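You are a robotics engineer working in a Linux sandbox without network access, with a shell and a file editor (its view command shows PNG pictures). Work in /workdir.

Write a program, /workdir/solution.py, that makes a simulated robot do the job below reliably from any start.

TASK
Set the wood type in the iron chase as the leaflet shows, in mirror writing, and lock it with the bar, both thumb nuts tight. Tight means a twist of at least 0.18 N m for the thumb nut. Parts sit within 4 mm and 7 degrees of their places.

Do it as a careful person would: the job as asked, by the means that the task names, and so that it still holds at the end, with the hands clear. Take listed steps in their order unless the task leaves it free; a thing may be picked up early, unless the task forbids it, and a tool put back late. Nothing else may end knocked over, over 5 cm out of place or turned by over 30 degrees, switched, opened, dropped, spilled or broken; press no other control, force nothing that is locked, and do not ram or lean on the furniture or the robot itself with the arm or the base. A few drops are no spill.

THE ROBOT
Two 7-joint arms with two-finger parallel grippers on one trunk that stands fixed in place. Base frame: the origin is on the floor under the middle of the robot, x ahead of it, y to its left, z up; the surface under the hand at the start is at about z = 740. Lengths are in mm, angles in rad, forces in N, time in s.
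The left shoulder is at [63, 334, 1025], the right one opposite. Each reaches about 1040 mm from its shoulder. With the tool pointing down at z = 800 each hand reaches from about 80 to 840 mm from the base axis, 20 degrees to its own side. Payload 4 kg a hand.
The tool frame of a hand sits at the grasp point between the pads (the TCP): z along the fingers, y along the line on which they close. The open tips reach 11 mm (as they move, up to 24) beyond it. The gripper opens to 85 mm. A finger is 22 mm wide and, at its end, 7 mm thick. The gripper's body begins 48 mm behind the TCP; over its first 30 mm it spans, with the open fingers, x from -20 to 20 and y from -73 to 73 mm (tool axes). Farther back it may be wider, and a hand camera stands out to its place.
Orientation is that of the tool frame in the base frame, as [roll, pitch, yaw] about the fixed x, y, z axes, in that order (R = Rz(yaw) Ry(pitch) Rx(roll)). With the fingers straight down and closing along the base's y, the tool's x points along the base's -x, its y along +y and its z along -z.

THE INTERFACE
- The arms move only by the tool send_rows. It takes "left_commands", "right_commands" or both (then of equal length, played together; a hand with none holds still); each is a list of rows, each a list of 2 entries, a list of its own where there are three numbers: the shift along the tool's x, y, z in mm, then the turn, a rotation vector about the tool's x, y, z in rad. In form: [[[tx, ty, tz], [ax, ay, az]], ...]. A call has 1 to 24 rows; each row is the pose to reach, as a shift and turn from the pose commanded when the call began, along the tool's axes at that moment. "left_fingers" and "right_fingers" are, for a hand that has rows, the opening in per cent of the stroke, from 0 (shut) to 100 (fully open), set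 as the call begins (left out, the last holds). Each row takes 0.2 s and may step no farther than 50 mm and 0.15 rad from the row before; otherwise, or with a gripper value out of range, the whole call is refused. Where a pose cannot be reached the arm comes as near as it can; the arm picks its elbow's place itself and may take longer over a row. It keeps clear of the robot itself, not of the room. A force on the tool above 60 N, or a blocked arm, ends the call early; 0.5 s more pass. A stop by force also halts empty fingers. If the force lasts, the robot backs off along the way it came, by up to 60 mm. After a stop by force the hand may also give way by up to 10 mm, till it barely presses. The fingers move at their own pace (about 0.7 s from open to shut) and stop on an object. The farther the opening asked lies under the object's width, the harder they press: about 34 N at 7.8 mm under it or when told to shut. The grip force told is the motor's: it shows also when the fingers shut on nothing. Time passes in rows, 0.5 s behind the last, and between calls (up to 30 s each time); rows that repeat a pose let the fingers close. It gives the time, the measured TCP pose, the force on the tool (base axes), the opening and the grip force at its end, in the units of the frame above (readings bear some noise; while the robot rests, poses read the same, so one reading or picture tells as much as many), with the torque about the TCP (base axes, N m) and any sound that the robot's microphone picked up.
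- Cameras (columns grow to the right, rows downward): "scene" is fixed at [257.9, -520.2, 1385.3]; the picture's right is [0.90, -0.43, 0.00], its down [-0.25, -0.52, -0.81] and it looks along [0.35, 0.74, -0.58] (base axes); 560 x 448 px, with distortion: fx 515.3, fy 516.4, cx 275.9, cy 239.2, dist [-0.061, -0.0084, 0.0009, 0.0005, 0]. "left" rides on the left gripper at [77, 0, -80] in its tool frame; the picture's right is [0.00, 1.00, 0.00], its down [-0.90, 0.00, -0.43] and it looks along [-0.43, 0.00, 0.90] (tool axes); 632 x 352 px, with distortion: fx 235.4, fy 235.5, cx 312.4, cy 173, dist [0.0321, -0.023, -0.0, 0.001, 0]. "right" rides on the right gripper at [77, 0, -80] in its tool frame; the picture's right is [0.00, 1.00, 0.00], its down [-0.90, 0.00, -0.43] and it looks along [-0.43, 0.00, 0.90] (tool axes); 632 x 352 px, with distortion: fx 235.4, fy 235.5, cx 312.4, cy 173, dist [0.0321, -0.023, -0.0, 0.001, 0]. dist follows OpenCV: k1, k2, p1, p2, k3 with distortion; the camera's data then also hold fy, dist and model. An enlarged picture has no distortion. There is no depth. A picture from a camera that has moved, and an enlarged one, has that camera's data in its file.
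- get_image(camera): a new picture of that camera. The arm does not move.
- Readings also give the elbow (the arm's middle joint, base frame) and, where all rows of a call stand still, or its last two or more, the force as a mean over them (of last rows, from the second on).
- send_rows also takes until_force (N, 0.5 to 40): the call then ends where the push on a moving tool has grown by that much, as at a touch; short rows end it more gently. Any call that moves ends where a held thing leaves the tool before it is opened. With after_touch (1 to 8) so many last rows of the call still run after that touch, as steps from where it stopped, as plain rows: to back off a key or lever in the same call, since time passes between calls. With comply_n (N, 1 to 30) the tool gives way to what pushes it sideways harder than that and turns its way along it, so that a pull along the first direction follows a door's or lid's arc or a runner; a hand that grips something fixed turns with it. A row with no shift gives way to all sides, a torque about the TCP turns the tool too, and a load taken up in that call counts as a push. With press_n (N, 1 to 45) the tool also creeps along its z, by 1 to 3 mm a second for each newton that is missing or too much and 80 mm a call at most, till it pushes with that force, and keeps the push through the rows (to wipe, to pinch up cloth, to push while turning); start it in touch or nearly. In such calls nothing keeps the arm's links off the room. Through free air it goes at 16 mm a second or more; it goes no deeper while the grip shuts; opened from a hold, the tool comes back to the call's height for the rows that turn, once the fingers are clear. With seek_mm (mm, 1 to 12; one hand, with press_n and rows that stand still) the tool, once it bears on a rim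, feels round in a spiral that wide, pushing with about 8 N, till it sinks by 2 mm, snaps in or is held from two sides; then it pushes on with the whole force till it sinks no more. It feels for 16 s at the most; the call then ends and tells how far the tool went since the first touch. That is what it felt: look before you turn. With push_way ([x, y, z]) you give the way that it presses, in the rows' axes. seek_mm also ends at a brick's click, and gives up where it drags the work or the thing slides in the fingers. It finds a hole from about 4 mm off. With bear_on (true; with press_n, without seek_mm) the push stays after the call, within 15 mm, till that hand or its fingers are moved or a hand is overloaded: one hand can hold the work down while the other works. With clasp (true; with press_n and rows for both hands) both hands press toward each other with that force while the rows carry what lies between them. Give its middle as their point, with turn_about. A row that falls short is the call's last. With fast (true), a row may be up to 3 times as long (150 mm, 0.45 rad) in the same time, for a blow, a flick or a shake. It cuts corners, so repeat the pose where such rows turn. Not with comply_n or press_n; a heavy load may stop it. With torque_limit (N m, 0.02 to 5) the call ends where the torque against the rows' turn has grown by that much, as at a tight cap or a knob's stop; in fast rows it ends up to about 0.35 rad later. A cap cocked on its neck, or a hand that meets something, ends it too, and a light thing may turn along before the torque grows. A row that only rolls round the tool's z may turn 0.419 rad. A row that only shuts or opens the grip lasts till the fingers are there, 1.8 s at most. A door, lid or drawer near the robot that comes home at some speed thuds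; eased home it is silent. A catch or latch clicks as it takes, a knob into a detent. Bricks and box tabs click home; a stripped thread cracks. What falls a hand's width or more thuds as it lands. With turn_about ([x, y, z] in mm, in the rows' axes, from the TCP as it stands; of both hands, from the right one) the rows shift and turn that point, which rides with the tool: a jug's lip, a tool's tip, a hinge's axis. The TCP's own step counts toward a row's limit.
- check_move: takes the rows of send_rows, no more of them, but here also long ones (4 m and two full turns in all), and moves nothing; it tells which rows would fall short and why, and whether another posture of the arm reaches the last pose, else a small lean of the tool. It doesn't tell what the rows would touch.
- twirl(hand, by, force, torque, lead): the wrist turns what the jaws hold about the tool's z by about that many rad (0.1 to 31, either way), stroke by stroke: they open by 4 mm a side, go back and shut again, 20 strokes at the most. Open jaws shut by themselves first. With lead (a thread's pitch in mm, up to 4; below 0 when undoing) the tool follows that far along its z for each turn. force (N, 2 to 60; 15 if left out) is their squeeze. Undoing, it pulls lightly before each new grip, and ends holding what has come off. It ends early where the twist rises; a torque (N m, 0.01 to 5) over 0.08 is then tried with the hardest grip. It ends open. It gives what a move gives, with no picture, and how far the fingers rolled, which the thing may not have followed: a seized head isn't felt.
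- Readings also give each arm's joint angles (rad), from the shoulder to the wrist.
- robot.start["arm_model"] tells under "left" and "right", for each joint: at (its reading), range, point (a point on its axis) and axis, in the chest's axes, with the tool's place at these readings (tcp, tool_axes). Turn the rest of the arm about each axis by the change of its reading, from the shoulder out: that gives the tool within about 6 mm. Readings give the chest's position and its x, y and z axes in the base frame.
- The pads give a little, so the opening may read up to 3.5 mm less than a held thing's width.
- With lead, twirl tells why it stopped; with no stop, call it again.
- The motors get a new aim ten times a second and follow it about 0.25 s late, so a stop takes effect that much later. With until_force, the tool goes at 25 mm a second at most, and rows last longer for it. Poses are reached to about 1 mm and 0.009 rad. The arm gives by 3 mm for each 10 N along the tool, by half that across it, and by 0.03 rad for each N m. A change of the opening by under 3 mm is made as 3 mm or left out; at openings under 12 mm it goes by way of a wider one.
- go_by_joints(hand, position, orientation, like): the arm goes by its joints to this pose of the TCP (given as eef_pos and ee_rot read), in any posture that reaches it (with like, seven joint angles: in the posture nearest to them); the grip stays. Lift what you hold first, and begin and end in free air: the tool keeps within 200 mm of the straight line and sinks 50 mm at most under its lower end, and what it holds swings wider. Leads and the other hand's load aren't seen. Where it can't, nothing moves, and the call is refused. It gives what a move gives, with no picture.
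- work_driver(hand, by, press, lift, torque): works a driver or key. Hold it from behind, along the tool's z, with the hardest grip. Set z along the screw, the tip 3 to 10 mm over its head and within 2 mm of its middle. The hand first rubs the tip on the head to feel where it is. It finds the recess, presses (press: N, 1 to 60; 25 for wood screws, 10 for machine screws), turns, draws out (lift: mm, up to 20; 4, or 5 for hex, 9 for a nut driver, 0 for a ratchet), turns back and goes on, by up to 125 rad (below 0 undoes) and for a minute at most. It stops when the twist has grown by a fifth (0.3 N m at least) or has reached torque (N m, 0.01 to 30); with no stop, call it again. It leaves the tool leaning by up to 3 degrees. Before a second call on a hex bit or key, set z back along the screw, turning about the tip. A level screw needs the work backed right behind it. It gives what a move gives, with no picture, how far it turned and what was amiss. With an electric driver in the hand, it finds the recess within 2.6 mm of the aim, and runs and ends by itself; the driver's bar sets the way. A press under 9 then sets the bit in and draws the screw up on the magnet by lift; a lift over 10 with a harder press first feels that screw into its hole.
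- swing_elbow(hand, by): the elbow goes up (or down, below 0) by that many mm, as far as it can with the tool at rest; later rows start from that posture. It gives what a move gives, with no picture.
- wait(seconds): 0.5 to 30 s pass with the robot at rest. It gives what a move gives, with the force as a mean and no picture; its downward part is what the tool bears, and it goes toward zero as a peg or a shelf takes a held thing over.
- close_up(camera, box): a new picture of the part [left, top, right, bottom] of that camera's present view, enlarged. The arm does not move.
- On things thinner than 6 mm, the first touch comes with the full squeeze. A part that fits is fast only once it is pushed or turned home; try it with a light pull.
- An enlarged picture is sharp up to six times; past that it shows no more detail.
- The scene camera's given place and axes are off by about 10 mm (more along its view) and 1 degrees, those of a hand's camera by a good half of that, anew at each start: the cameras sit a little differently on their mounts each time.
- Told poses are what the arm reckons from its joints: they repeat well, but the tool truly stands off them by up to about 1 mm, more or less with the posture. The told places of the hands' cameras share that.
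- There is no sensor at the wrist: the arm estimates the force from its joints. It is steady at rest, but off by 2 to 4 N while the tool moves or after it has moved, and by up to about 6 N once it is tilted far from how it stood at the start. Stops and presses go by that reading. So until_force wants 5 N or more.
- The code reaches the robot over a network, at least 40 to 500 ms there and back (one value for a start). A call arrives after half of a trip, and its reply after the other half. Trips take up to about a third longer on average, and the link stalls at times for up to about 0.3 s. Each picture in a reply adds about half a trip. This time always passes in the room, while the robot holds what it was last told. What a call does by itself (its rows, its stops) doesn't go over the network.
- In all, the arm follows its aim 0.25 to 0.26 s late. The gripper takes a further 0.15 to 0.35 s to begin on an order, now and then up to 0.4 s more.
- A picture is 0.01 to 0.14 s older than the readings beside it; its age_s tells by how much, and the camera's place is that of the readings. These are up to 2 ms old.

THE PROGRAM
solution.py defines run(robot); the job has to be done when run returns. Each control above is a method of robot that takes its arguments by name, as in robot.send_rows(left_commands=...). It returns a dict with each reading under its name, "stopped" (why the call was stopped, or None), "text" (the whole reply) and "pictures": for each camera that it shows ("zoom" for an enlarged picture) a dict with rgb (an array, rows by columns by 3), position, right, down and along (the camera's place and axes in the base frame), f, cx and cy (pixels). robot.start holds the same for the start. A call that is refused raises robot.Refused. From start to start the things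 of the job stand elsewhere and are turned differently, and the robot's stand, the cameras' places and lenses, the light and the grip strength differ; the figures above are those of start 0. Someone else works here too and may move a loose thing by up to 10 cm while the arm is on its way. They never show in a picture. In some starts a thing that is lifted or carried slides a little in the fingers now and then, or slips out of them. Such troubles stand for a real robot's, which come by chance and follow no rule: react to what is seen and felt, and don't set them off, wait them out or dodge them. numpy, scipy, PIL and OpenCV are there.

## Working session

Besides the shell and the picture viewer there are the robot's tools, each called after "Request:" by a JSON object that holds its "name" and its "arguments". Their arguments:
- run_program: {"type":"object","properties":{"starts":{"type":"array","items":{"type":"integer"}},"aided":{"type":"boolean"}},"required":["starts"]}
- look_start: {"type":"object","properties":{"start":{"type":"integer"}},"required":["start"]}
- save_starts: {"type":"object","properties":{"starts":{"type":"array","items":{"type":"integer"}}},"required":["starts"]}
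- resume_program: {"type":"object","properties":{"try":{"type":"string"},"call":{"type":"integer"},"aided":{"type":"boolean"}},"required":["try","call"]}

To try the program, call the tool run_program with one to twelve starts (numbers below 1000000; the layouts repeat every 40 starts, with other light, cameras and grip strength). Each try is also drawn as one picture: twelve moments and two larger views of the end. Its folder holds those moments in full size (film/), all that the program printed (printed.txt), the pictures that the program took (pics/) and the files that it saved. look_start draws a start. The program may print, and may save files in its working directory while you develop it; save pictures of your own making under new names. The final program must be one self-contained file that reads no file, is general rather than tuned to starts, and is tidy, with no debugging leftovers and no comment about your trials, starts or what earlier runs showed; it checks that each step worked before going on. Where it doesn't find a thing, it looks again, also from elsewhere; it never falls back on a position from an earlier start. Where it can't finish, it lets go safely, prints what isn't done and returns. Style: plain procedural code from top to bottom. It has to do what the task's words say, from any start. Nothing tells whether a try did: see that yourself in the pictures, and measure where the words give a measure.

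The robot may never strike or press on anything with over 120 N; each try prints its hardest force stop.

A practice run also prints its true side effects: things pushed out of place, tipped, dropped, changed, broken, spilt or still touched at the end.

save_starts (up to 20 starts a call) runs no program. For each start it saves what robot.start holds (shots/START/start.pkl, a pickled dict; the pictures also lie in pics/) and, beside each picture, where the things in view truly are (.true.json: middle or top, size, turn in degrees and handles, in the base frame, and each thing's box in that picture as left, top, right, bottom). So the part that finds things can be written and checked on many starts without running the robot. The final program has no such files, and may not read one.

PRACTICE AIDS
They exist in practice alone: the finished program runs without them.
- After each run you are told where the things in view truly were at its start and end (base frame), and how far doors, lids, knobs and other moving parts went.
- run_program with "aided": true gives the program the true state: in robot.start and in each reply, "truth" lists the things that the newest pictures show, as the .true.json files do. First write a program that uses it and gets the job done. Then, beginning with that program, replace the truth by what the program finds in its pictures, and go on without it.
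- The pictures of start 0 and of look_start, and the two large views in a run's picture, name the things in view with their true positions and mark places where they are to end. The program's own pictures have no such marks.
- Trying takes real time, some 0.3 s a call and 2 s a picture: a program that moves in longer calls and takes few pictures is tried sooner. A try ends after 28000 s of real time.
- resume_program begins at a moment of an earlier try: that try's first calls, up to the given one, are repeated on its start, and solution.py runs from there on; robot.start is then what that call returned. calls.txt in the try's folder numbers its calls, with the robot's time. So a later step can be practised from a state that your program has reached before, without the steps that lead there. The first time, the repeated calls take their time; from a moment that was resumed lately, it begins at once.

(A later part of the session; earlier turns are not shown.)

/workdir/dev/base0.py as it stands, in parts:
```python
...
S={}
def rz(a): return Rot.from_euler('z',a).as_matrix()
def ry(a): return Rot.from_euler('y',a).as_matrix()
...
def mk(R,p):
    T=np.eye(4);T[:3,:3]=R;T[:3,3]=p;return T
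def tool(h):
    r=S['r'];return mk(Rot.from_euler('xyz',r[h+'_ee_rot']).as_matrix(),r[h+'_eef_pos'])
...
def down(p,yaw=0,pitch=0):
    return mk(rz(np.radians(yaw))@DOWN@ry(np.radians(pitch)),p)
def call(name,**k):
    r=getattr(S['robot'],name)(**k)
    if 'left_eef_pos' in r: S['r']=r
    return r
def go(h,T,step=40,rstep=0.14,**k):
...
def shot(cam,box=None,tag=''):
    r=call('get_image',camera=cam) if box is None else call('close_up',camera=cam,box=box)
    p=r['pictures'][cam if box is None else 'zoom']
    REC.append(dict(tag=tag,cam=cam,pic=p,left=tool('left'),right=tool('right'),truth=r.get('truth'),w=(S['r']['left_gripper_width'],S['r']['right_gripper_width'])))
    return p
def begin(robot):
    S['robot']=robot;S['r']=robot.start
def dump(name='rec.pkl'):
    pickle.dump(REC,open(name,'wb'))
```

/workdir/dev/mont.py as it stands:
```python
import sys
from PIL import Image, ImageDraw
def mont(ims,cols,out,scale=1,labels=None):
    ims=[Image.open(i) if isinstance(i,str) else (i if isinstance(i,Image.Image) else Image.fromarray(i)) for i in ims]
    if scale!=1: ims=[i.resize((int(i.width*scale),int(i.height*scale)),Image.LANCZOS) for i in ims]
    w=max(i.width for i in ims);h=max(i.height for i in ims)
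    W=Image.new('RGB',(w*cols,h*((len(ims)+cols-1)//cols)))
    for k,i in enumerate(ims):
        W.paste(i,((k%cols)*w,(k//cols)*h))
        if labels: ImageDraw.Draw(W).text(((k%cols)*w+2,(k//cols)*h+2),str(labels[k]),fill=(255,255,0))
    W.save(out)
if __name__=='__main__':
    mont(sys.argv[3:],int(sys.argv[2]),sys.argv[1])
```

View /workdir/pics/m.png

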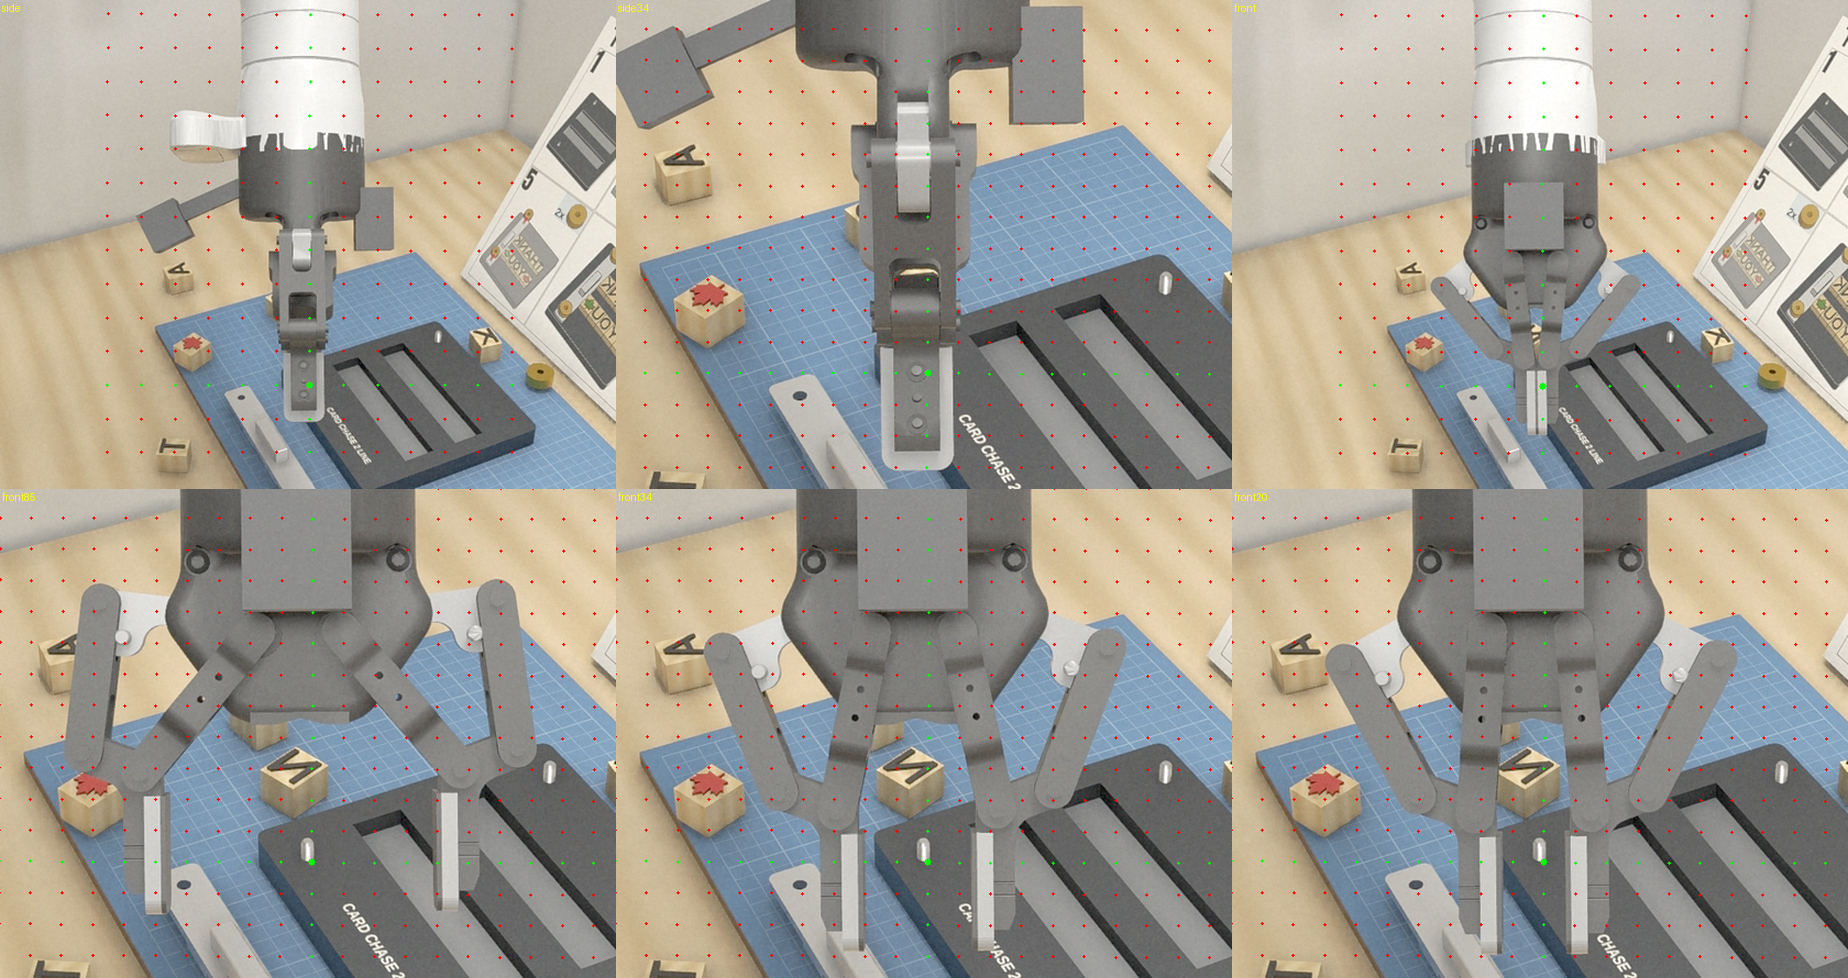

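```bash
cd /workdir; cat >> dev/base0.py <<'E'
UPPER,FORE,HANDL=420.8,314.4,309.5
SH={'left':np.array([60.,330,1025]),'right':np.array([60.,-330,1025])}
SG={'left':np.array([-1,1,1,1,1,1,1]),'right':np.array([1,1,-1,1,-1,1,-1])}
def ik(h,T,sw=0):
    v=T[:3,3]-HANDL*T[:3,2]-SH[h];d=np.linalg.norm(v)
    if d>UPPER+FORE-5:return None
    a4=np.arccos((d*d-UPPER**2-FORE**2)/(2*UPPER*FORE))
    a2=np.arccos(v[2]/d)-np.arctan2(FORE*np.sin(a4),UPPER+FORE*np.cos(a4))
    U=Rot.from_rotvec(v/d*sw).as_matrix()@rz(np.arctan2(v[1],v[0]))@ry(a2)
    def zyz(R):return [np.arctan2(R[1,2],R[0,2]),np.arccos(R[2,2]),np.arctan2(R[2,1],-R[2,0])]
    return SG[h]*np.array(zyz(U)+[a4]+zyz((U@ry(a4)).T@T[:3,:3]@rz(np.pi)))
def gj(h,T,like=None):
    if like is None:
        for sw in (0,.3,-.3,.6,-.6):
            like=ik(h,T,sw)
            if like is None or abs(like[6])<2.85:break
    k=dict(hand=h,position=list(T[:3,3]),orientation=list(Rot.from_matrix(T[:3,:3]).as_euler('xyz')))
    if like is not None:k['like']=list(like)
    return call('go_by_joints',**k)
def err(h,T):
    M=tool(h);return np.round(np.r_[M[:3,3]-T[:3,3],Rot.from_matrix(M[:3,:3]@T[:3,:3].T).as_rotvec()*1000],1)
CAMR=np.array([[0,1,0],[-.9026,0,-.4305],[-.4305,0,.9026]]).T
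CAMP=np.array([77,0,-80.])
def zoom_at(h,X,z,tag=''):
    T=tool(h);d=(T[:3,:3].T@(np.array(X)-T[:3,3])-CAMP)@CAMR
    u=312.4+235.4*d[0]/d[2];v=173+235.4*d[1]/d[2]
    w,hh=316/z,176/z
    u=np.clip(u,w,632-w);v=np.clip(v,hh,352-hh)
    return shot(h,[u-w,v-hh,u+w,v+hh],tag)
def view(X,yaw,off,dist,pitch=0):
    "camera at dist from X, off degrees from the vertical"
    T=down([0,0,0],yaw,pitch)
    C=np.array(X)+dist*(rz(np.radians(yaw))@np.array([-np.sin(np.radians(off)),0,np.cos(np.radians(off))]))
    T[:3,3]=C-T[:3,:3]@CAMP;return T
E
cat dev/base0.py > solution.py; cat >> solution.py <<'E'
def run(robot):
    begin(robot)
    np.set_printoptions(precision=2,suppress=True,linewidth=200)
    gj('right',down([350,-450,1050],-150))
    h='left'
    X=np.array([633,72,764.])
    for i,(yaw,off,d,pitch) in enumerate([(-90,20,260,0),(-150,20,260,0),(-210,10,260,0),(-290,20,260,0),(10,30,260,0),(-200,0,220,25),(-90,45,260,-15),(-290,45,260,-15)]):
        T=view(X,yaw,off,d,pitch)
        t=S['r']['time']
        try:r=gj(h,T)
        except robot.Refused as e: print(e);continue
        print(i,ik(h,T),r[h+'_joint angles'],err(h,T),round(r['time']-t,1))
        r=go(h,T);print('   ',r[h+'_joint angles'],err(h,T))
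        r=go(h,T);print('   ',r[h+'_joint angles'],err(h,T))
        zoom_at(h,X,1.6,f'chase{i}')
    things={}
    for t in robot.start['truth']['things'] if isinstance(robot.start['truth'],dict) else robot.start['truth']:
        things[t['name']+str(t['centre'][0])]=t
    for n,t in things.items():
        if not any(k in n for k in('block','nut','bar')):continue
        X=np.array(t['centre'])+[0,0,8]
        far=np.linalg.norm(X[:2]-SH[h][:2])>640
        az=np.degrees(np.arctan2(*(X-SH[h])[1::-1]))
        for k,(yaw,off,pitch) in enumerate([(az+180,0,25),(az+20,40,0)]):
            T=view(X,yaw,off,230 if 'bar' in n else 200 if off==0 else 250,pitch)
            try:gj(h,T)
            except robot.Refused as e: print(n,e);continue
            zoom_at(h,X,2 if 'bar' in n else 6,f'{n}_{k}')
    dump()
E
```

```text
(no output)
```

Request:
{"name": "run_program", "arguments": {"starts": [0], "aided": true}}

```text
start 0: the program ran to its end; ended at 282 s after 85 calls; force stops 0; side effects: none; picture: runs/007_start0/film.png
truly, at the start (base frame, mm): iron chase middle [633.0, 72.0, 763.0], turned -90.0 degrees; letter t block middle [430.0, 111.0, 752.0], turned 60.0 degrees; letter h block middle [591.0, -75.0, 761.0], turned -85.0 degrees; letter a block middle [522.0, 356.0, 752.0], turned 87.0 degrees; letter n block middle [588.0, 191.0, 761.0], turned 111.0 degrees; letter k block middle [742.0, 109.0, 761.0], turned -8.0 degrees; red leaf block middle [490.0, 223.0, 761.0], turned 112.0 degrees; letter y block middle [477.0, -70.0, 761.0], turned 42.0 degrees; letter o block middle [594.0, 250.0, 761.0], turned -170.0 degrees; letter u block middle [676.0, 373.0, 752.0], turned 27.0 degrees; green leaf block middle [409.0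, 43.0, 752.0], turned -41.0 degrees; locking bar middle [505.0, 73.0, 763.0], turned 0.0 degrees; thumb nut middle [763.0, 50.0, 757.0], turned -36.0 degrees; thumb nut middle [635.0, -89.0, 757.0], turned -97.0 degrees; blue project board middle [623.0, 72.0, 744.0], turned -90.0 degrees; yellow leaf blotter middle [527.0, -263.0, 763.0], turned -90.0 degrees
truly, at the end (base frame, mm): iron chase middle [633.0, 72.0, 763.0], turned -90.0 degrees; letter t block middle [430.0, 111.0, 752.0], turned 60.0 degrees; letter h block middle [591.0, -75.0, 761.0], turned -85.0 degrees; letter a block middle [522.0, 356.0, 752.0], turned 87.0 degrees; letter n block middle [588.0, 191.0, 761.0], turned 111.0 degrees; letter k block middle [742.0, 109.0, 761.0], turned -8.0 degrees; red leaf block middle [490.0, 223.0, 761.0], turned 112.0 degrees; letter y block middle [477.0, -70.0, 761.0], turned 42.0 degrees; letter o block middle [594.0, 250.0, 761.0], turned -170.0 degrees; letter u block middle [676.0, 373.0, 752.0], turned 27.0 degrees; green leaf block middle [409.0, 43.0, 752.0], turned -41.0 degrees; locking bar middle [505.0, 73.0, 763.0], turned 0.0 degrees; thumb nut middle [763.0, 50.0, 757.0], turned -36.0 degrees; thumb nut middle [635.0, -89.0, 757.0], turned -97.0 degrees; blue project board middle [623.0, 72.0, 744.0], turned -90.0 degrees; yellow leaf blotter middle [527.0, -263.0, 763.0], turned -90.0 degrees
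0 [ 0.41  0.85  0.    0.93  0.    1.36 -1.98] [0.412, 0.852, 0.024, 0.925, -0.019, 1.37, -1.962] [ 0.1  0.6 -0.1  0.   3.6 -1.8] 3.4
    [0.414, 0.845, 0.024, 0.941, -0.021, 1.351, -1.963] [-0.7 -0.6 -0.4 -4.  -3.6 -0.8]
    [0.417, 0.85, 0.03, 0.925, -0.016, 1.368, -1.965] [ 0.5  0.6  0.3  7.  -1.6  0.2]
1 [ 0.41  0.88  0.    0.86  0.    1.4  -0.93] [0.401, 0.888, -0.012, 0.85, 0.012, 1.407, -0.932] [ 0.2  0.2 -0.1  3.1  1.8 -3.6] 4.0
    [0.405, 0.88, -0.01, 0.867, 0.01, 1.388, -0.942] [-0.4 -0.9  0.2 -0.6 -6.1  6.4]
    [0.396, 0.888, -0.016, 0.85, 0.005, 1.407, -0.929] [ 0.3  0.2 -0.  -4.9  5.3 -1.6]
2 [0.42 0.77 0.   1.05 0.   1.32 0.11] [0.412, 0.77, -0.005, 1.051, 0.002, 1.323, 0.106] [ 0.3 -0.8  0.1 -1.4  0.8 -1.4] 3.9
    [0.41, 0.768, -0.005, 1.054, 0.002, 1.321, 0.108] [-0.1  0.9 -0.1 -0.4  2.5  0.6]
    [0.412, 0.768, -0.005, 1.054, 0.002, 1.321, 0.106] [-0.6 -0.2  0.2 -1.4  0.8  0.6]
3 [0.44 0.87 0.   0.89 0.   1.38 1.48] [0.431, 0.867, -0.023, 0.895, 0.019, 1.379, 1.468] [ 0.2  0.1 -0.2  1.7 -1.2  3.9] 4.9
    [0.431, 0.867, -0.024, 0.895, 0.021, 1.379, 1.475] [ 0.2  0.  -0.1  1.3 -2.2 -5.1]
    [0.426, 0.867, -0.028, 0.895, 0.014, 1.379, 1.47] [-0.1 -0.2 -0.2 -6.8  1.8  3.9]
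4 [0.47 0.76 0.   1.17 0.   1.21 2.49] [0.445, 0.766, -0.056, 1.162, 0.047, 1.215, 2.464] [ 0.3  0.2  0.3  3.9 -1.3  0.1] 3.8
    [0.44, 0.766, -0.061, 1.164, 0.04, 1.211, 2.468] [-0.  -0.3 -0.9 -4.1  2.3  2.1]
    [0.44, 0.766, -0.061, 1.162, 0.04, 1.215, 2.468] [ 0.2 -0.6  0.3 -3.9  1.3  0.1]
5 [ 0.45  0.59  0.    1.74  0.11  0.38 -0.2 ] [0.447, 0.59, 0.0, 1.737, 0.11, 0.384, -0.188] [ 0.6  0.2 -0.2  1.5 -0.2 -1.3] 8.6
    [0.45, 0.586, 0.002, 1.74, 0.11, 0.382, -0.19] [-0.9 -0.5 -0.2  1.5 -0.2 -1.3]
    [0.445, 0.588, 0.0, 1.735, 0.11, 0.386, -0.188] [ 1.   0.2  0.4  1.5 -0.2 -1.3]
6 [ 0.15  0.78  0.    1.23 -0.29  1.1  -1.6 ] [0.159, 0.782, 0.012, 1.23, -0.297, 1.11, -1.59] [ 0.   0.4 -0.2  1.8  3.5 -0.7] 4.9
    [0.157, 0.775, 0.01, 1.243, -0.3, 1.098, -1.585] [-0.1 -0.4  0.4 -2.2 -7.3  0.2]
    [0.161, 0.782, 0.012, 1.23, -0.297, 1.11, -1.59] [ 0.2 -0.3 -0.7  1.8  1.5 -0.2]
7 [0.68 1.   0.   0.77 0.25 1.46 1.2 ] [0.675, 1.0, -0.003, 0.77, 0.25, 1.459, 1.201] [-0.   0.2  0.2 -4.1 -0.2  1.5] 9.0
    [0.681, 1.002, 0.0, 0.768, 0.255, 1.463, 1.197] [-0.   0.1  0.2  3.7 -5.   1.9]
    [0.674, 1.007, -0.007, 0.756, 0.251, 1.471, 1.213] [ 0.1  0.  -0.1  0.5  6.6 -7.4]
```

```bash
cd /workdir; cat > dev/v2.py <<'E'
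import pickle,numpy as np,cv2,sys
sys.path.insert(0,'dev')
from mont import mont
R=pickle.load(open('runs/007_start0/rec.pkl','rb'))
B=[r for r in R if 'block' in r['tag'] or 'nut' in r['tag']]
mont([r['pic']['rgb'][:,141:491] for r in B],6,'pics/m.png',0.85,[r['tag'] for r in B])
B=[r for r in R if 'bar' in r['tag'] or r['tag'] in('chase0','chase2','chase5','chase7')]
mont([r['pic']['rgb'] for r in B],3,'pics/m2.png',1,[r['tag'] for r in B])
E
python3 dev/v2.py
```

```text
(no output)
```

View /workdir/pics/m.png

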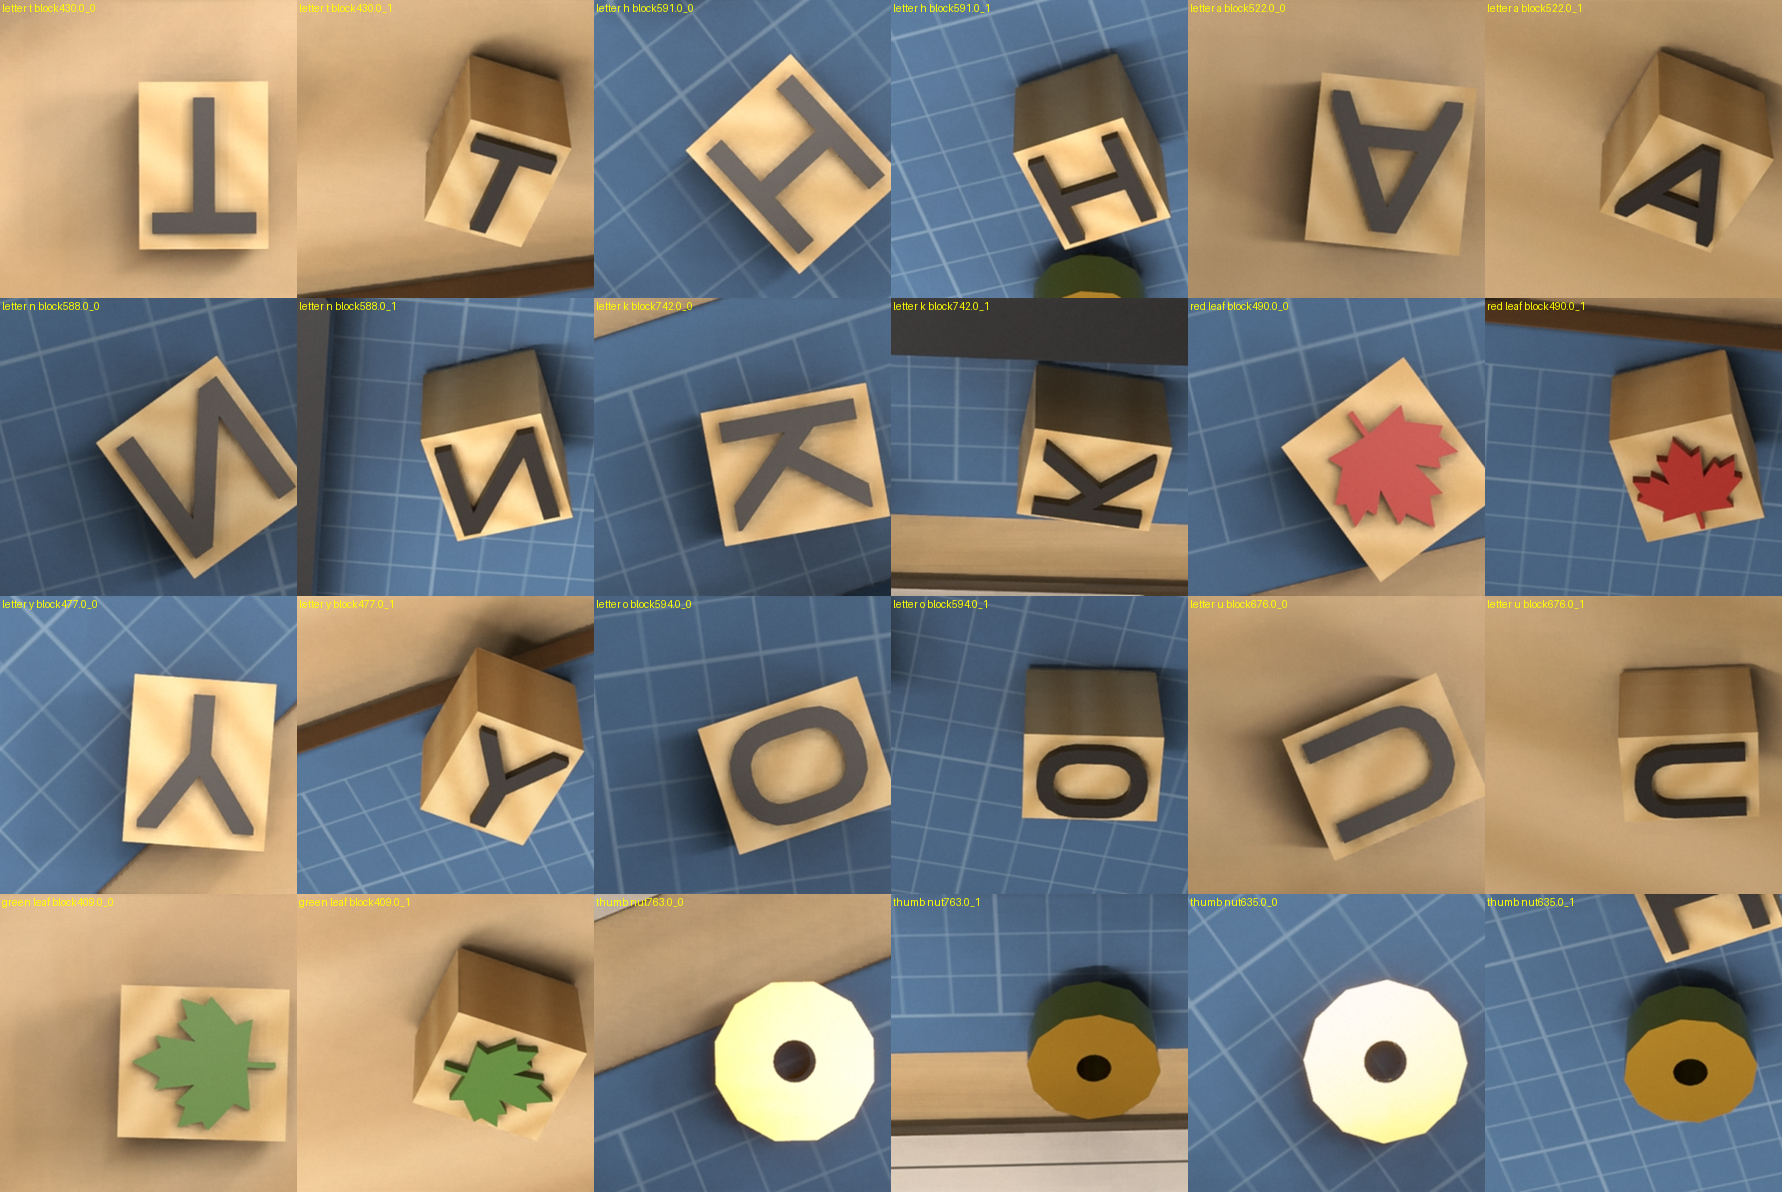

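View /workdir/pics/m2.png

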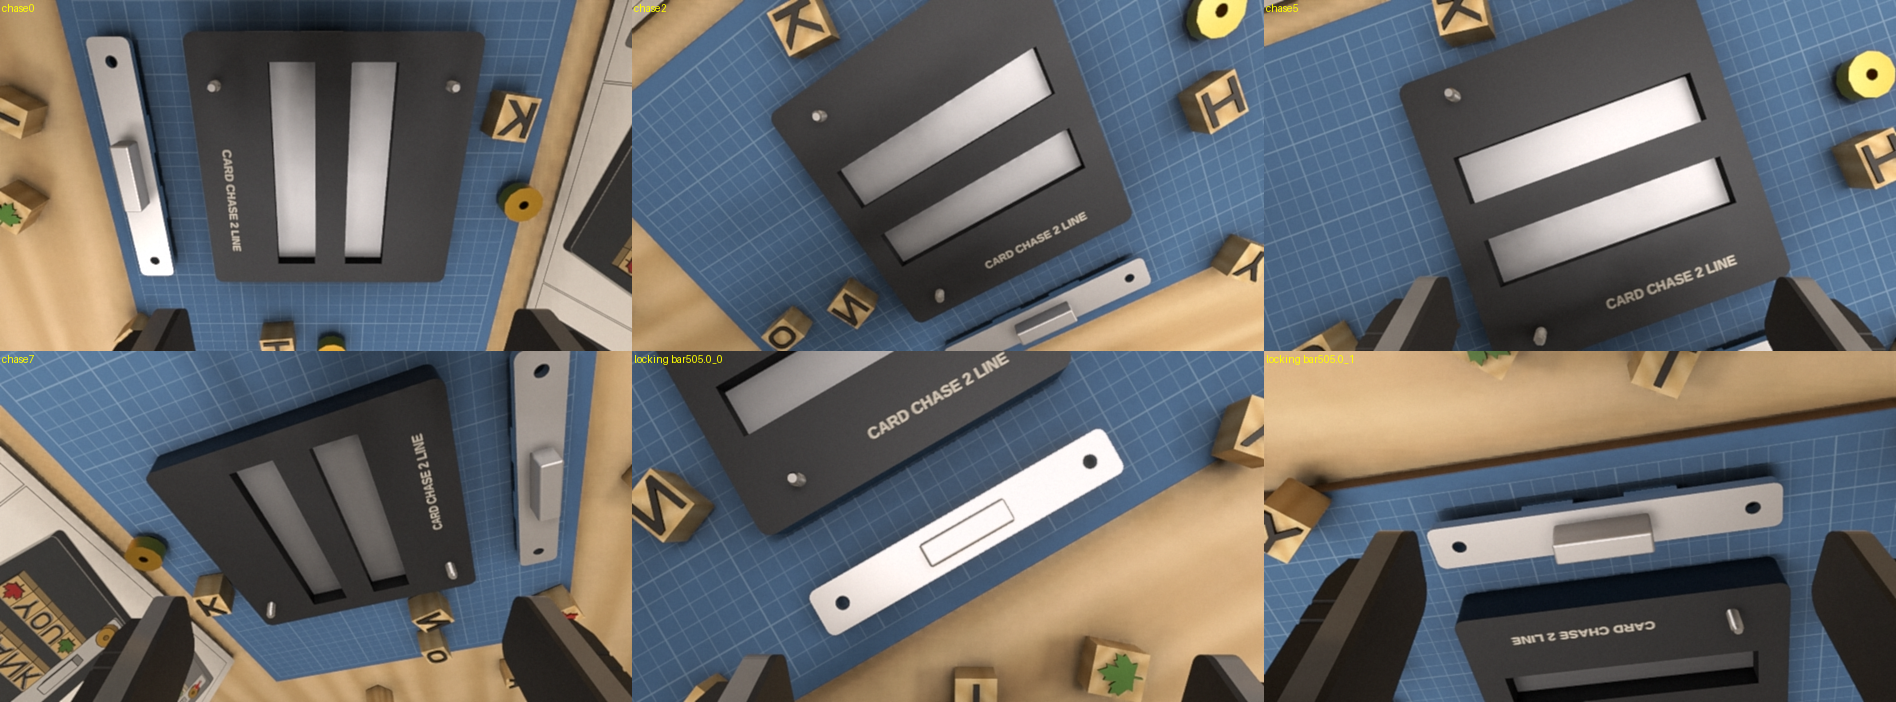

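```bash
cd /workdir; cat > dev/fit0.py <<'E'
import pickle,numpy as np,cv2,sys
sys.path.insert(0,'dev')
from mont import mont
from base0 import *
from scipy.optimize import least_squares
np.set_printoptions(precision=2,suppress=True,linewidth=200)
R=pickle.load(open('runs/007_start0/rec.pkl','rb'))
def told(p): 
    u,_,vt=np.linalg.svd(np.c_[p['right'],p['down'],p['along']]);return mk(u@vt,p['position'])
def se3(x): return mk(Rot.from_rotvec(np.array(x[3:6])/200).as_matrix(),x[:3])
def proj(p,C,X):
    d=(X-C[:3,3])@C[:3,:3];return d[:,:2]/d[:,2:]*p['f']+[p['cx'],p['cy']]
def chase_edges(g,eye):
    hx,hy,H,x0,x1,ya,yb,w,dep=g
    P=[];N=[]
    def wall(a,b,n,lo,k):
        n=np.array(n+[0.]);t=np.linspace(0.08,0.92,k)[:,None]
        p=np.c_[np.array(a)*(1-t)+np.array(b)*t,np.zeros(k)]
        if (eye-p[0])@n>0:p[:,2]=lo
        P.append(p);N.append(np.tile(n,(k,1)))
    wall([-hx,-hy],[hx,-hy],[0,-1],-H,20);wall([-hx,hy],[hx,hy],[0,1],-H,20)
    wall([-hx,-hy],[-hx,hy],[-1,0],-H,20);wall([hx,-hy],[hx,hy],[1,0],-H,20)
    for y in(ya,yb):
        wall([x0,y-w/2],[x1,y-w/2],[0,1],-dep,20);wall([x0,y+w/2],[x1,y+w/2],[0,-1],-dep,20)
        wall([x0,y-w/3],[x0,y+w/3],[1,0],-dep,8);wall([x1,y-w/3],[x1,y+w/3],[-1,0],-dep,8)
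    return np.vstack(P),np.vstack(N)
V=[r['pic'] for r in R if r['tag'].startswith('chase')]
def model(x,p):
    C=told(p)@se3(x[:6]);T=mk(rz(x[9]/100),x[6:9]);eye=T[:3,:3].T@(C[:3,3]-T[:3,3])
    if 'eye' in p: eye=p['eye']
    P,N=chase_edges(x[10:],eye);P=P@T[:3,:3].T+T[:3,3];N=N@T[:3,:3].T
    u=proj(p,C,P);t=proj(p,C,P+np.cross(N,[0,0,1]))-u;n=np.c_[-t[:,1],t[:,0]];n/=np.linalg.norm(n,axis=1)[:,None]
    n*=np.sign(((proj(p,C,P+N)-u)*n).sum(1))[:,None]
    return u,n,eye
x=np.r_[0,-9,0,0,0,0,633,72,764,-157.08,84,84,15,-68,68,22,-22,27,8]
for reach in (25,20,12,8,5,3,3):
    M=[]
    for p in V:
        p.pop('eye',None)
        u,n,eye=model(x,p);p['eye']=eye
        g=p['rgb'].astype(np.float32).max(2)
        s=np.arange(-reach-1,reach+1.1,0.5)
        pts=(u[:,None]+n[:,None]*s[None,:,None]).astype(np.float32)
        pr=cv2.remap(g,pts[...,0],pts[...,1],cv2.INTER_LINEAR,borderValue=np.nan)
        d=pr[:,4:]-pr[:,:-4];ok=np.isfinite(d).all(1);d=np.nan_to_num(d)
        k=d[:,1:-1].argmax(1)+1;i=np.arange(len(k));a,b,c=d[i,k-1],d[i,k],d[i,k+1]
        off=s[k+2]+0.5*np.clip(0.5*(a-c)/(a-2*b+c-1e-6),-1,1)
        ok&=b>15
        M.append((u+n*off[:,None],n,ok))
    def res(y):
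        return np.concatenate([((model(y,p)[0]-m)*n).sum(1)[ok] for p,(m,n,ok) in zip(V,M)]+[(y[10:]-x[10:])*(3 if reach>10 else 0.01)])
    x=least_squares(res,x,loss='cauchy',f_scale=reach/6).x
    print(reach,x,np.median(abs(res(x))))
out=[]
for p,(m,n,ok) in zip(V,M):
    u=model(x,p)[0];print(np.median(abs(((u-m)*n).sum(1)[ok])).round(2),end=' ')
pickle.dump(x,open('dev/cal0.pkl','wb'))
def rect(p,T,w,h,s):
    C=told(p)@se3(x[:6]);gx,gy=np.meshgrid(np.arange(-w,w+1e-6,s),np.arange(h,-h-1e-6,-s))
    X=np.c_[gx.ravel(),gy.ravel(),0*gx.ravel()]@T[:3,:3].T+T[:3,3];u=proj(p,C,X).reshape(*gx.shape,2).astype(np.float32)
    return cv2.remap(p['rgb'],u[...,0],u[...,1],cv2.INTER_LINEAR)
if __name__=='__main__':
    mont([rect(p,mk(rz(x[9]/100),x[6:9]),100,100,0.4) for p in V[:6]],3,'pics/m.png')
E
python3 dev/fit0.py
```

```text
25 [  -9.36   -3.62   14.22   -1.03    0.47   -0.61  633.04   74.48  765.26 -156.86   84.11   83.79   16.46  -67.89   67.87   23.79  -24.04   27.01    8.93] 0.27749039250150065
20 [  -8.82   -4.02   14.22   -1.33   -0.1    -0.49  632.98   74.45  765.42 -157.12   84.18   83.94   17.01  -68.06   67.89   23.95  -23.93   27.04    9.04] 0.21548434209121345
12 [  -8.78   -4.     14.16   -1.3    -0.14   -0.5   632.96   74.46  765.53 -157.11   84.12   83.91   17.26  -68.09   67.93   23.98  -23.92   27.08    9.18] 0.2113072454255141
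8 [  -8.73   -3.99   14.18   -1.3    -0.18   -0.52  632.95   74.47  765.68 -157.1    84.02   83.84   17.66  -68.1    67.96   23.98  -23.91   27.11    9.38] 0.20125498499896258
5 [  -8.61   -3.98   14.26   -1.27   -0.27   -0.53  632.95   74.48  765.61 -157.11   84.04   83.83   17.52  -68.08   67.93   23.97  -23.9    27.1     9.33] 0.19951633768608135
3 [  -8.42   -3.96   14.38   -1.22   -0.4    -0.6   632.95   74.51  765.54 -157.1    84.03   83.81   17.51  -68.05   67.91   23.96  -23.9    27.1     9.34] 0.18594761411110783
3 [  -8.4    -3.97   14.36   -1.23   -0.41   -0.59  632.95   74.51  765.54 -157.11   84.04   83.81   17.49  -68.05   67.92   23.96  -23.9    27.11    9.35] 0.18976618059723252
0.19 0.14 0.1 0.14 0.17 0.23 0.31 0.31 
```

View /workdir/pics/m.png

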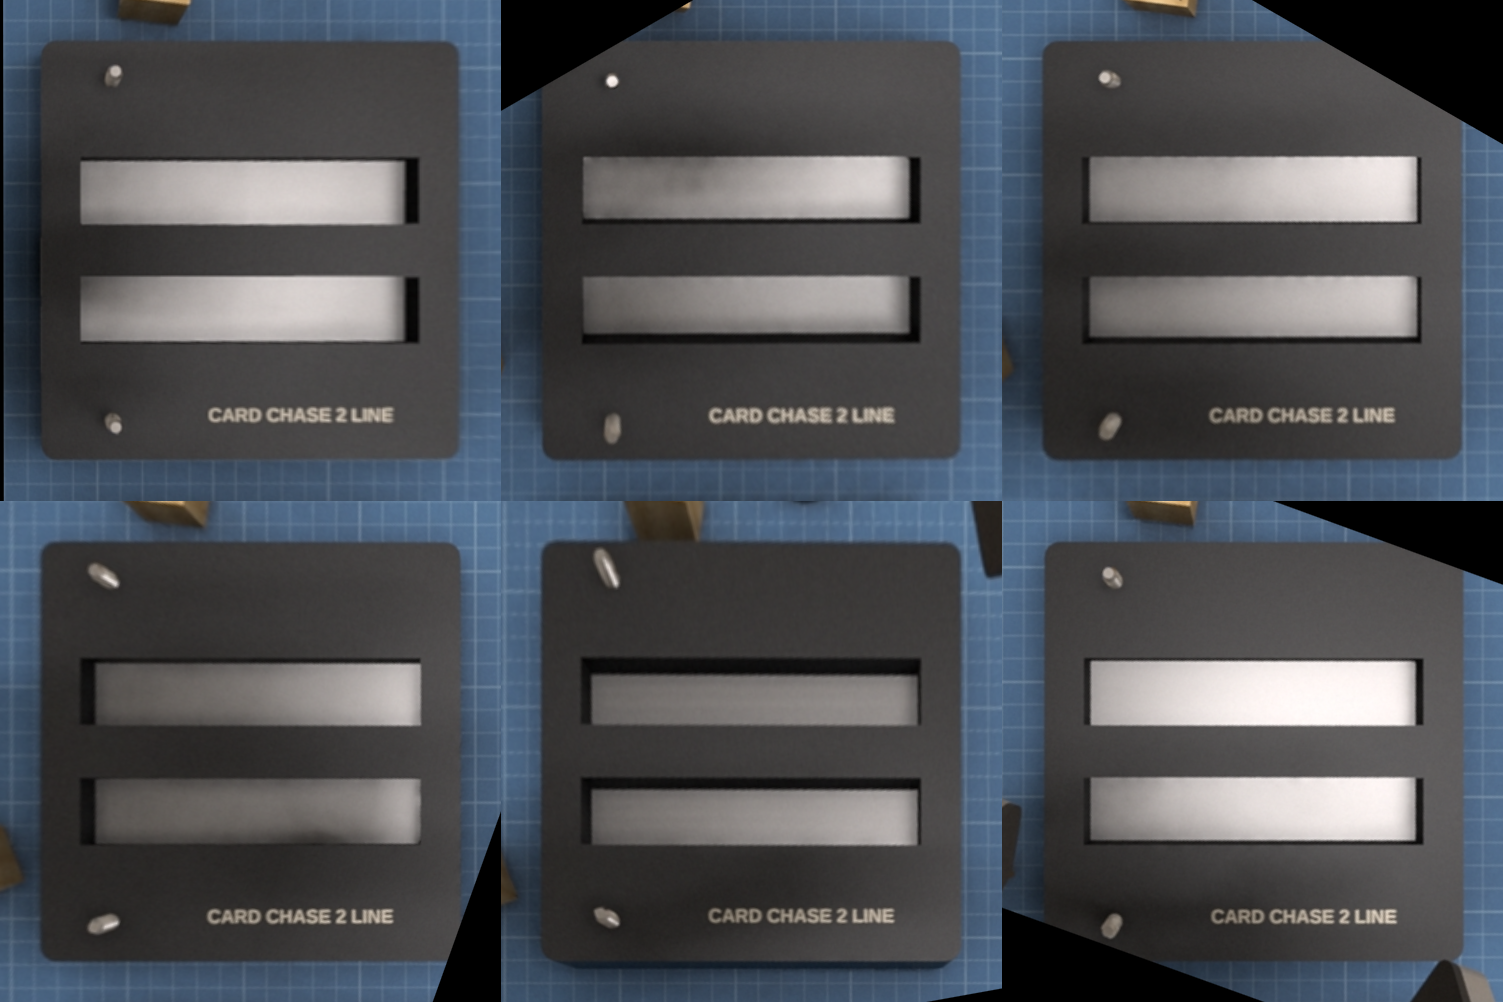

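```bash
cd /workdir; cat > dev/fit1.py <<'E'
import io,contextlib
with contextlib.redirect_stdout(io.StringIO()):
    from fit0 import *
import json
TR={}
for c in ['scene','right','left']:
    for t in json.load(open(f'shots/0/pics/000_{c}.true.json'))['things']: TR[t['name']+str(t['centre'][0])]=t
def boxfit(p,T,w,h):
    C=told(p)@se3(x[:6]);y=np.r_[0,0,0,w,h.__float__()]
    im=p['rgb'].astype(np.float32)
    def mod(y):
        t=np.linspace(-.85,.85,15);o=np.ones(15)
        P=np.r_[np.c_[t,o],np.c_[t,-o],np.c_[o,t],np.c_[-o,t]]*y[3:5]/2;N=np.r_[np.c_[0*t,o],np.c_[0*t,-o],np.c_[o,0*t],np.c_[-o,0*t]]
        M=T@mk(rz(y[2]/20),[y[0],y[1],0]);f=lambda Q:proj(p,C,np.c_[Q,0*Q[:,0]]@M[:3,:3].T+M[:3,3])
        u=f(P);n=f(P+N)-u;return u,n/np.linalg.norm(n,axis=1)[:,None],M
    for reach in(10,8,5,3):
        u,n,M=mod(y);s=np.arange(-reach-1,reach+1.1,0.5)
        pts=(u[:,None]+n[:,None]*s[None,:,None]).astype(np.float32)
        pr=cv2.remap(im[...,0],pts[...,0],pts[...,1],cv2.INTER_LINEAR,borderValue=np.nan)
        d=-(pr[:,4:]-pr[:,:-4]);ok=np.isfinite(d).all(1);d=np.nan_to_num(d)
        k=d[:,1:-1].argmax(1)+1;i=np.arange(len(k));a,b,c=d[i,k-1],d[i,k],d[i,k+1]
        m=u+n*(s[k+2]+0.5*np.clip(0.5*(a-c)/(a-2*b+c-1e-6),-1,1))[:,None]
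        y=least_squares(lambda y:np.r_[((mod(y)[0]-m)*n).sum(1)[ok],(y[3:]-[w,h])*(9 if reach>5 else 0)],y,loss='cauchy',f_scale=1).x
    return y,mod(y)[2]
out=[];lab=[]
for r in R:
    if 'block' in r['tag'] and r['tag'].endswith('_0'):
        t=TR[r['tag'][:-2]];T=mk(rz(np.radians(t['yaw'])),[t['centre'][0],t['centre'][1]+2,t['foot_top_z'][1]-1.5])
        y,M=boxfit(r['pic'],T,t['size'][0],26)
        print(r['tag'],y+[0,0,0,0,0],M[:2,3]-t['centre'][:2])
        im=rect(r['pic'],M@mk(np.eye(3),[0,0,1.5]),14,14,0.08)
        g=im.astype(np.float32);bg=np.median(g[30:45,100:250].reshape(-1,3),0)
        m=(g[...,0]<0.7*bg[0]) if 'leaf' not in r['tag'] else (abs(g[...,1]/g[...,0]-bg[1]/bg[0])>0.17)
        w=int(t['size'][0]/2/0.08)-8;mm=np.zeros_like(m);mm[25:-25,175-w:175+w]=1;m=(m&mm).astype(np.uint8)
        cs,_=cv2.findContours(m,cv2.RETR_LIST,cv2.CHAIN_APPROX_NONE)
        for c in cs:
            if cv2.contourArea(c)<200:continue
            a=cv2.approxPolyDP(c,3.5,True)[:,0];print('   ',' '.join(f'({(u-175)*.08:.1f},{(175-v)*.08:.1f})' for u,v in a))
            cv2.polylines(im,[a],True,(0,255,255))
        out.append(im)
mont(out,5,'pics/m.png',0.8)
E
python3 dev/fit1.py
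```

```text
letter t block430.0_0 [-1.38 -0.6  -0.1  19.99 25.87] [-0.17  0.51]
    (-7.9,10.3) (-7.9,7.3) (-1.7,7.0) (-1.5,-10.2) (1.5,-10.3) (1.8,6.6) (3.0,7.2) (7.8,7.3) (7.9,10.3)
letter h block591.0_0 [ 1.22  0.19  0.1  21.93 25.89] [0.3  0.81]
    (-8.8,10.4) (-9.0,-4.8) (-9.5,-8.6) (-9.0,-10.3) (-5.7,-10.3) (-5.7,-3.3) (-5.1,-2.1) (-2.1,-1.6) (4.6,-1.6) (5.0,-1.8) (5.5,-4.6) (5.3,-9.9) (5.9,-10.5) (8.9,-10.4) (8.9,10.3) (5.6,10.3) (5.5,3.9) (4.6,1.8) (-4.7,1.7) (-5.6,2.5) (-5.8,10.3)
letter a block522.0_0 [-0.85 -0.28  0.1  23.92 25.87] [0.24 1.13]
    (0.6,4.9) (3.3,-1.4) (2.0,-2.1) (-2.2,-2.2) (-1.9,0.9) (-0.4,4.1)
    (-1.8,10.4) (-9.9,-8.2) (-9.9,-10.3) (-7.3,-10.3) (-4.3,-5.8) (-0.7,-5.5) (5.1,-5.7) (7.4,-10.3) (9.8,-10.4) (10.3,-10.0) (10.0,-6.9) (2.3,10.4)
letter n block588.0_0 [-0.99  0.78  0.06 22.93 25.89] [-0.37  0.8 ]
    (-9.4,10.4) (-9.4,-10.3) (-6.2,-10.4) (-5.3,-9.7) (1.1,-1.5) (6.1,3.1) (6.2,-10.2) (9.4,-10.4) (9.8,-9.2) (9.7,1.4) (10.0,3.8) (10.0,8.6) (9.4,10.3) (6.2,10.5) (-2.8,-1.0) (-5.2,-3.5) (-5.9,-0.1) (-5.8,9.4) (-6.3,10.4)
letter k block742.0_0 [ 0.2  -0.64  0.2  20.89 25.89] [0.11 1.34]
    (8.4,10.4) (6.5,10.8) (5.3,10.4) (5.1,3.5) (4.3,2.9) (2.6,3.7) (-4.2,10.4) (-8.3,10.4) (-8.3,9.8) (-0.6,1.8) (-1.1,0.1) (-7.4,-8.4) (-8.3,-10.4) (-4.8,-10.4) (2.3,-1.0) (5.2,-3.8) (5.2,-10.2) (8.4,-10.3)
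red leaf block490.0_0 [-0.68  0.74  0.15 23.46 25.91] [-0.43  1.1 ]
    (-0.1,10.7) (-2.2,6.8) (-4.1,7.2) (-3.4,2.1) (-5.9,4.0) (-6.8,2.8) (-9.7,3.6) (-8.9,0.1) (-10.1,-1.0) (-6.1,-4.7) (-6.8,-7.1) (-0.7,-6.6) (-0.4,-10.8) (0.3,-10.9) (0.6,-6.9) (6.8,-7.1) (6.2,-4.7) (10.1,-0.8) (9.0,0.2) (9.6,3.6) (7.0,2.9) (5.9,4.0) (3.6,2.2) (4.1,7.2) (2.3,6.9)
letter y block477.0_0 [-0.07 -1.07 -0.03 21.92 25.87] [0.66 1.16]
    (-8.9,10.4) (-8.8,9.0) (-1.7,-1.3) (-1.6,-10.3) (1.6,-10.3) (1.8,-1.2) (8.9,9.1) (8.9,10.4) (5.8,10.4) (0.6,3.2) (-0.9,3.9) (-5.8,10.4)
letter o block594.0_0 [ 0.61  1.31  0.09 20.44 25.91] [-0.38  0.61]
    (-1.0,6.6) (0.8,6.7) (3.3,5.9) (4.3,4.7) (4.8,3.3) (5.0,-2.4) (4.6,-4.6) (3.4,-6.2) (0.7,-7.2) (-2.4,-6.9) (-3.4,-6.2) (-4.6,-4.6) (-5.0,-3.0) (-4.6,4.2) (-3.6,5.6)
    (-3.6,9.9) (-5.8,8.5) (-7.6,6.0) (-8.2,3.4) (-8.2,-3.4) (-7.6,-6.0) (-5.9,-8.5) (-2.9,-10.3) (-0.2,-10.9) (3.6,-10.4) (5.4,-9.2) (7.8,-5.8) (8.2,-3.2) (8.2,3.1) (7.7,6.0) (5.9,8.5) (3.7,9.9) (1.3,10.4)
letter u block676.0_0 [-0.79  0.    0.16 20.42 25.87] [-0.7   1.65]
    (7.9,10.7) (6.2,11.0) (5.0,10.2) (5.0,0.0) (4.6,-4.5) (3.2,-5.9) (0.6,-6.6) (-2.3,-6.2) (-4.0,-4.7) (-4.7,-2.6) (-4.8,10.2) (-5.8,10.8) (-7.1,10.9) (-8.2,10.3) (-8.2,-3.3) (-7.8,-5.7) (-6.2,-8.2) (-3.8,-9.9) (-1.0,-10.5) (3.7,-9.9) (6.1,-8.3) (7.7,-6.0) (8.3,-2.8) (8.5,1.2) (8.3,10.4)
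green leaf block409.0_0 [ 0.45 -0.59  0.03 23.41 25.91] [-0.05  1.27]
    (0.0,10.7) (-2.3,6.7) (-4.0,7.2) (-3.4,2.0) (-6.0,4.0) (-6.8,2.8) (-9.6,3.6) (-8.9,0.1) (-10.0,-0.8) (-6.2,-4.6) (-6.8,-7.1) (-0.6,-6.8) (-0.4,-10.7) (-0.1,-11.0) (0.4,-10.7) (0.6,-6.6) (6.7,-7.1) (6.0,-4.8) (10.0,-1.0) (8.9,0.0) (9.5,3.6) (6.9,2.7) (6.0,4.0) (3.4,1.9) (4.0,7.2) (2.2,6.8)/workdir/dev/fit1.py:33: RuntimeWarning: invalid value encountered in divide
  m=(g[...,0]<0.7*bg[0]) if 'leaf' not in r['tag'] else (abs(g[...,1]/g[...,0]-bg[1]/bg[0])>0.17)
```

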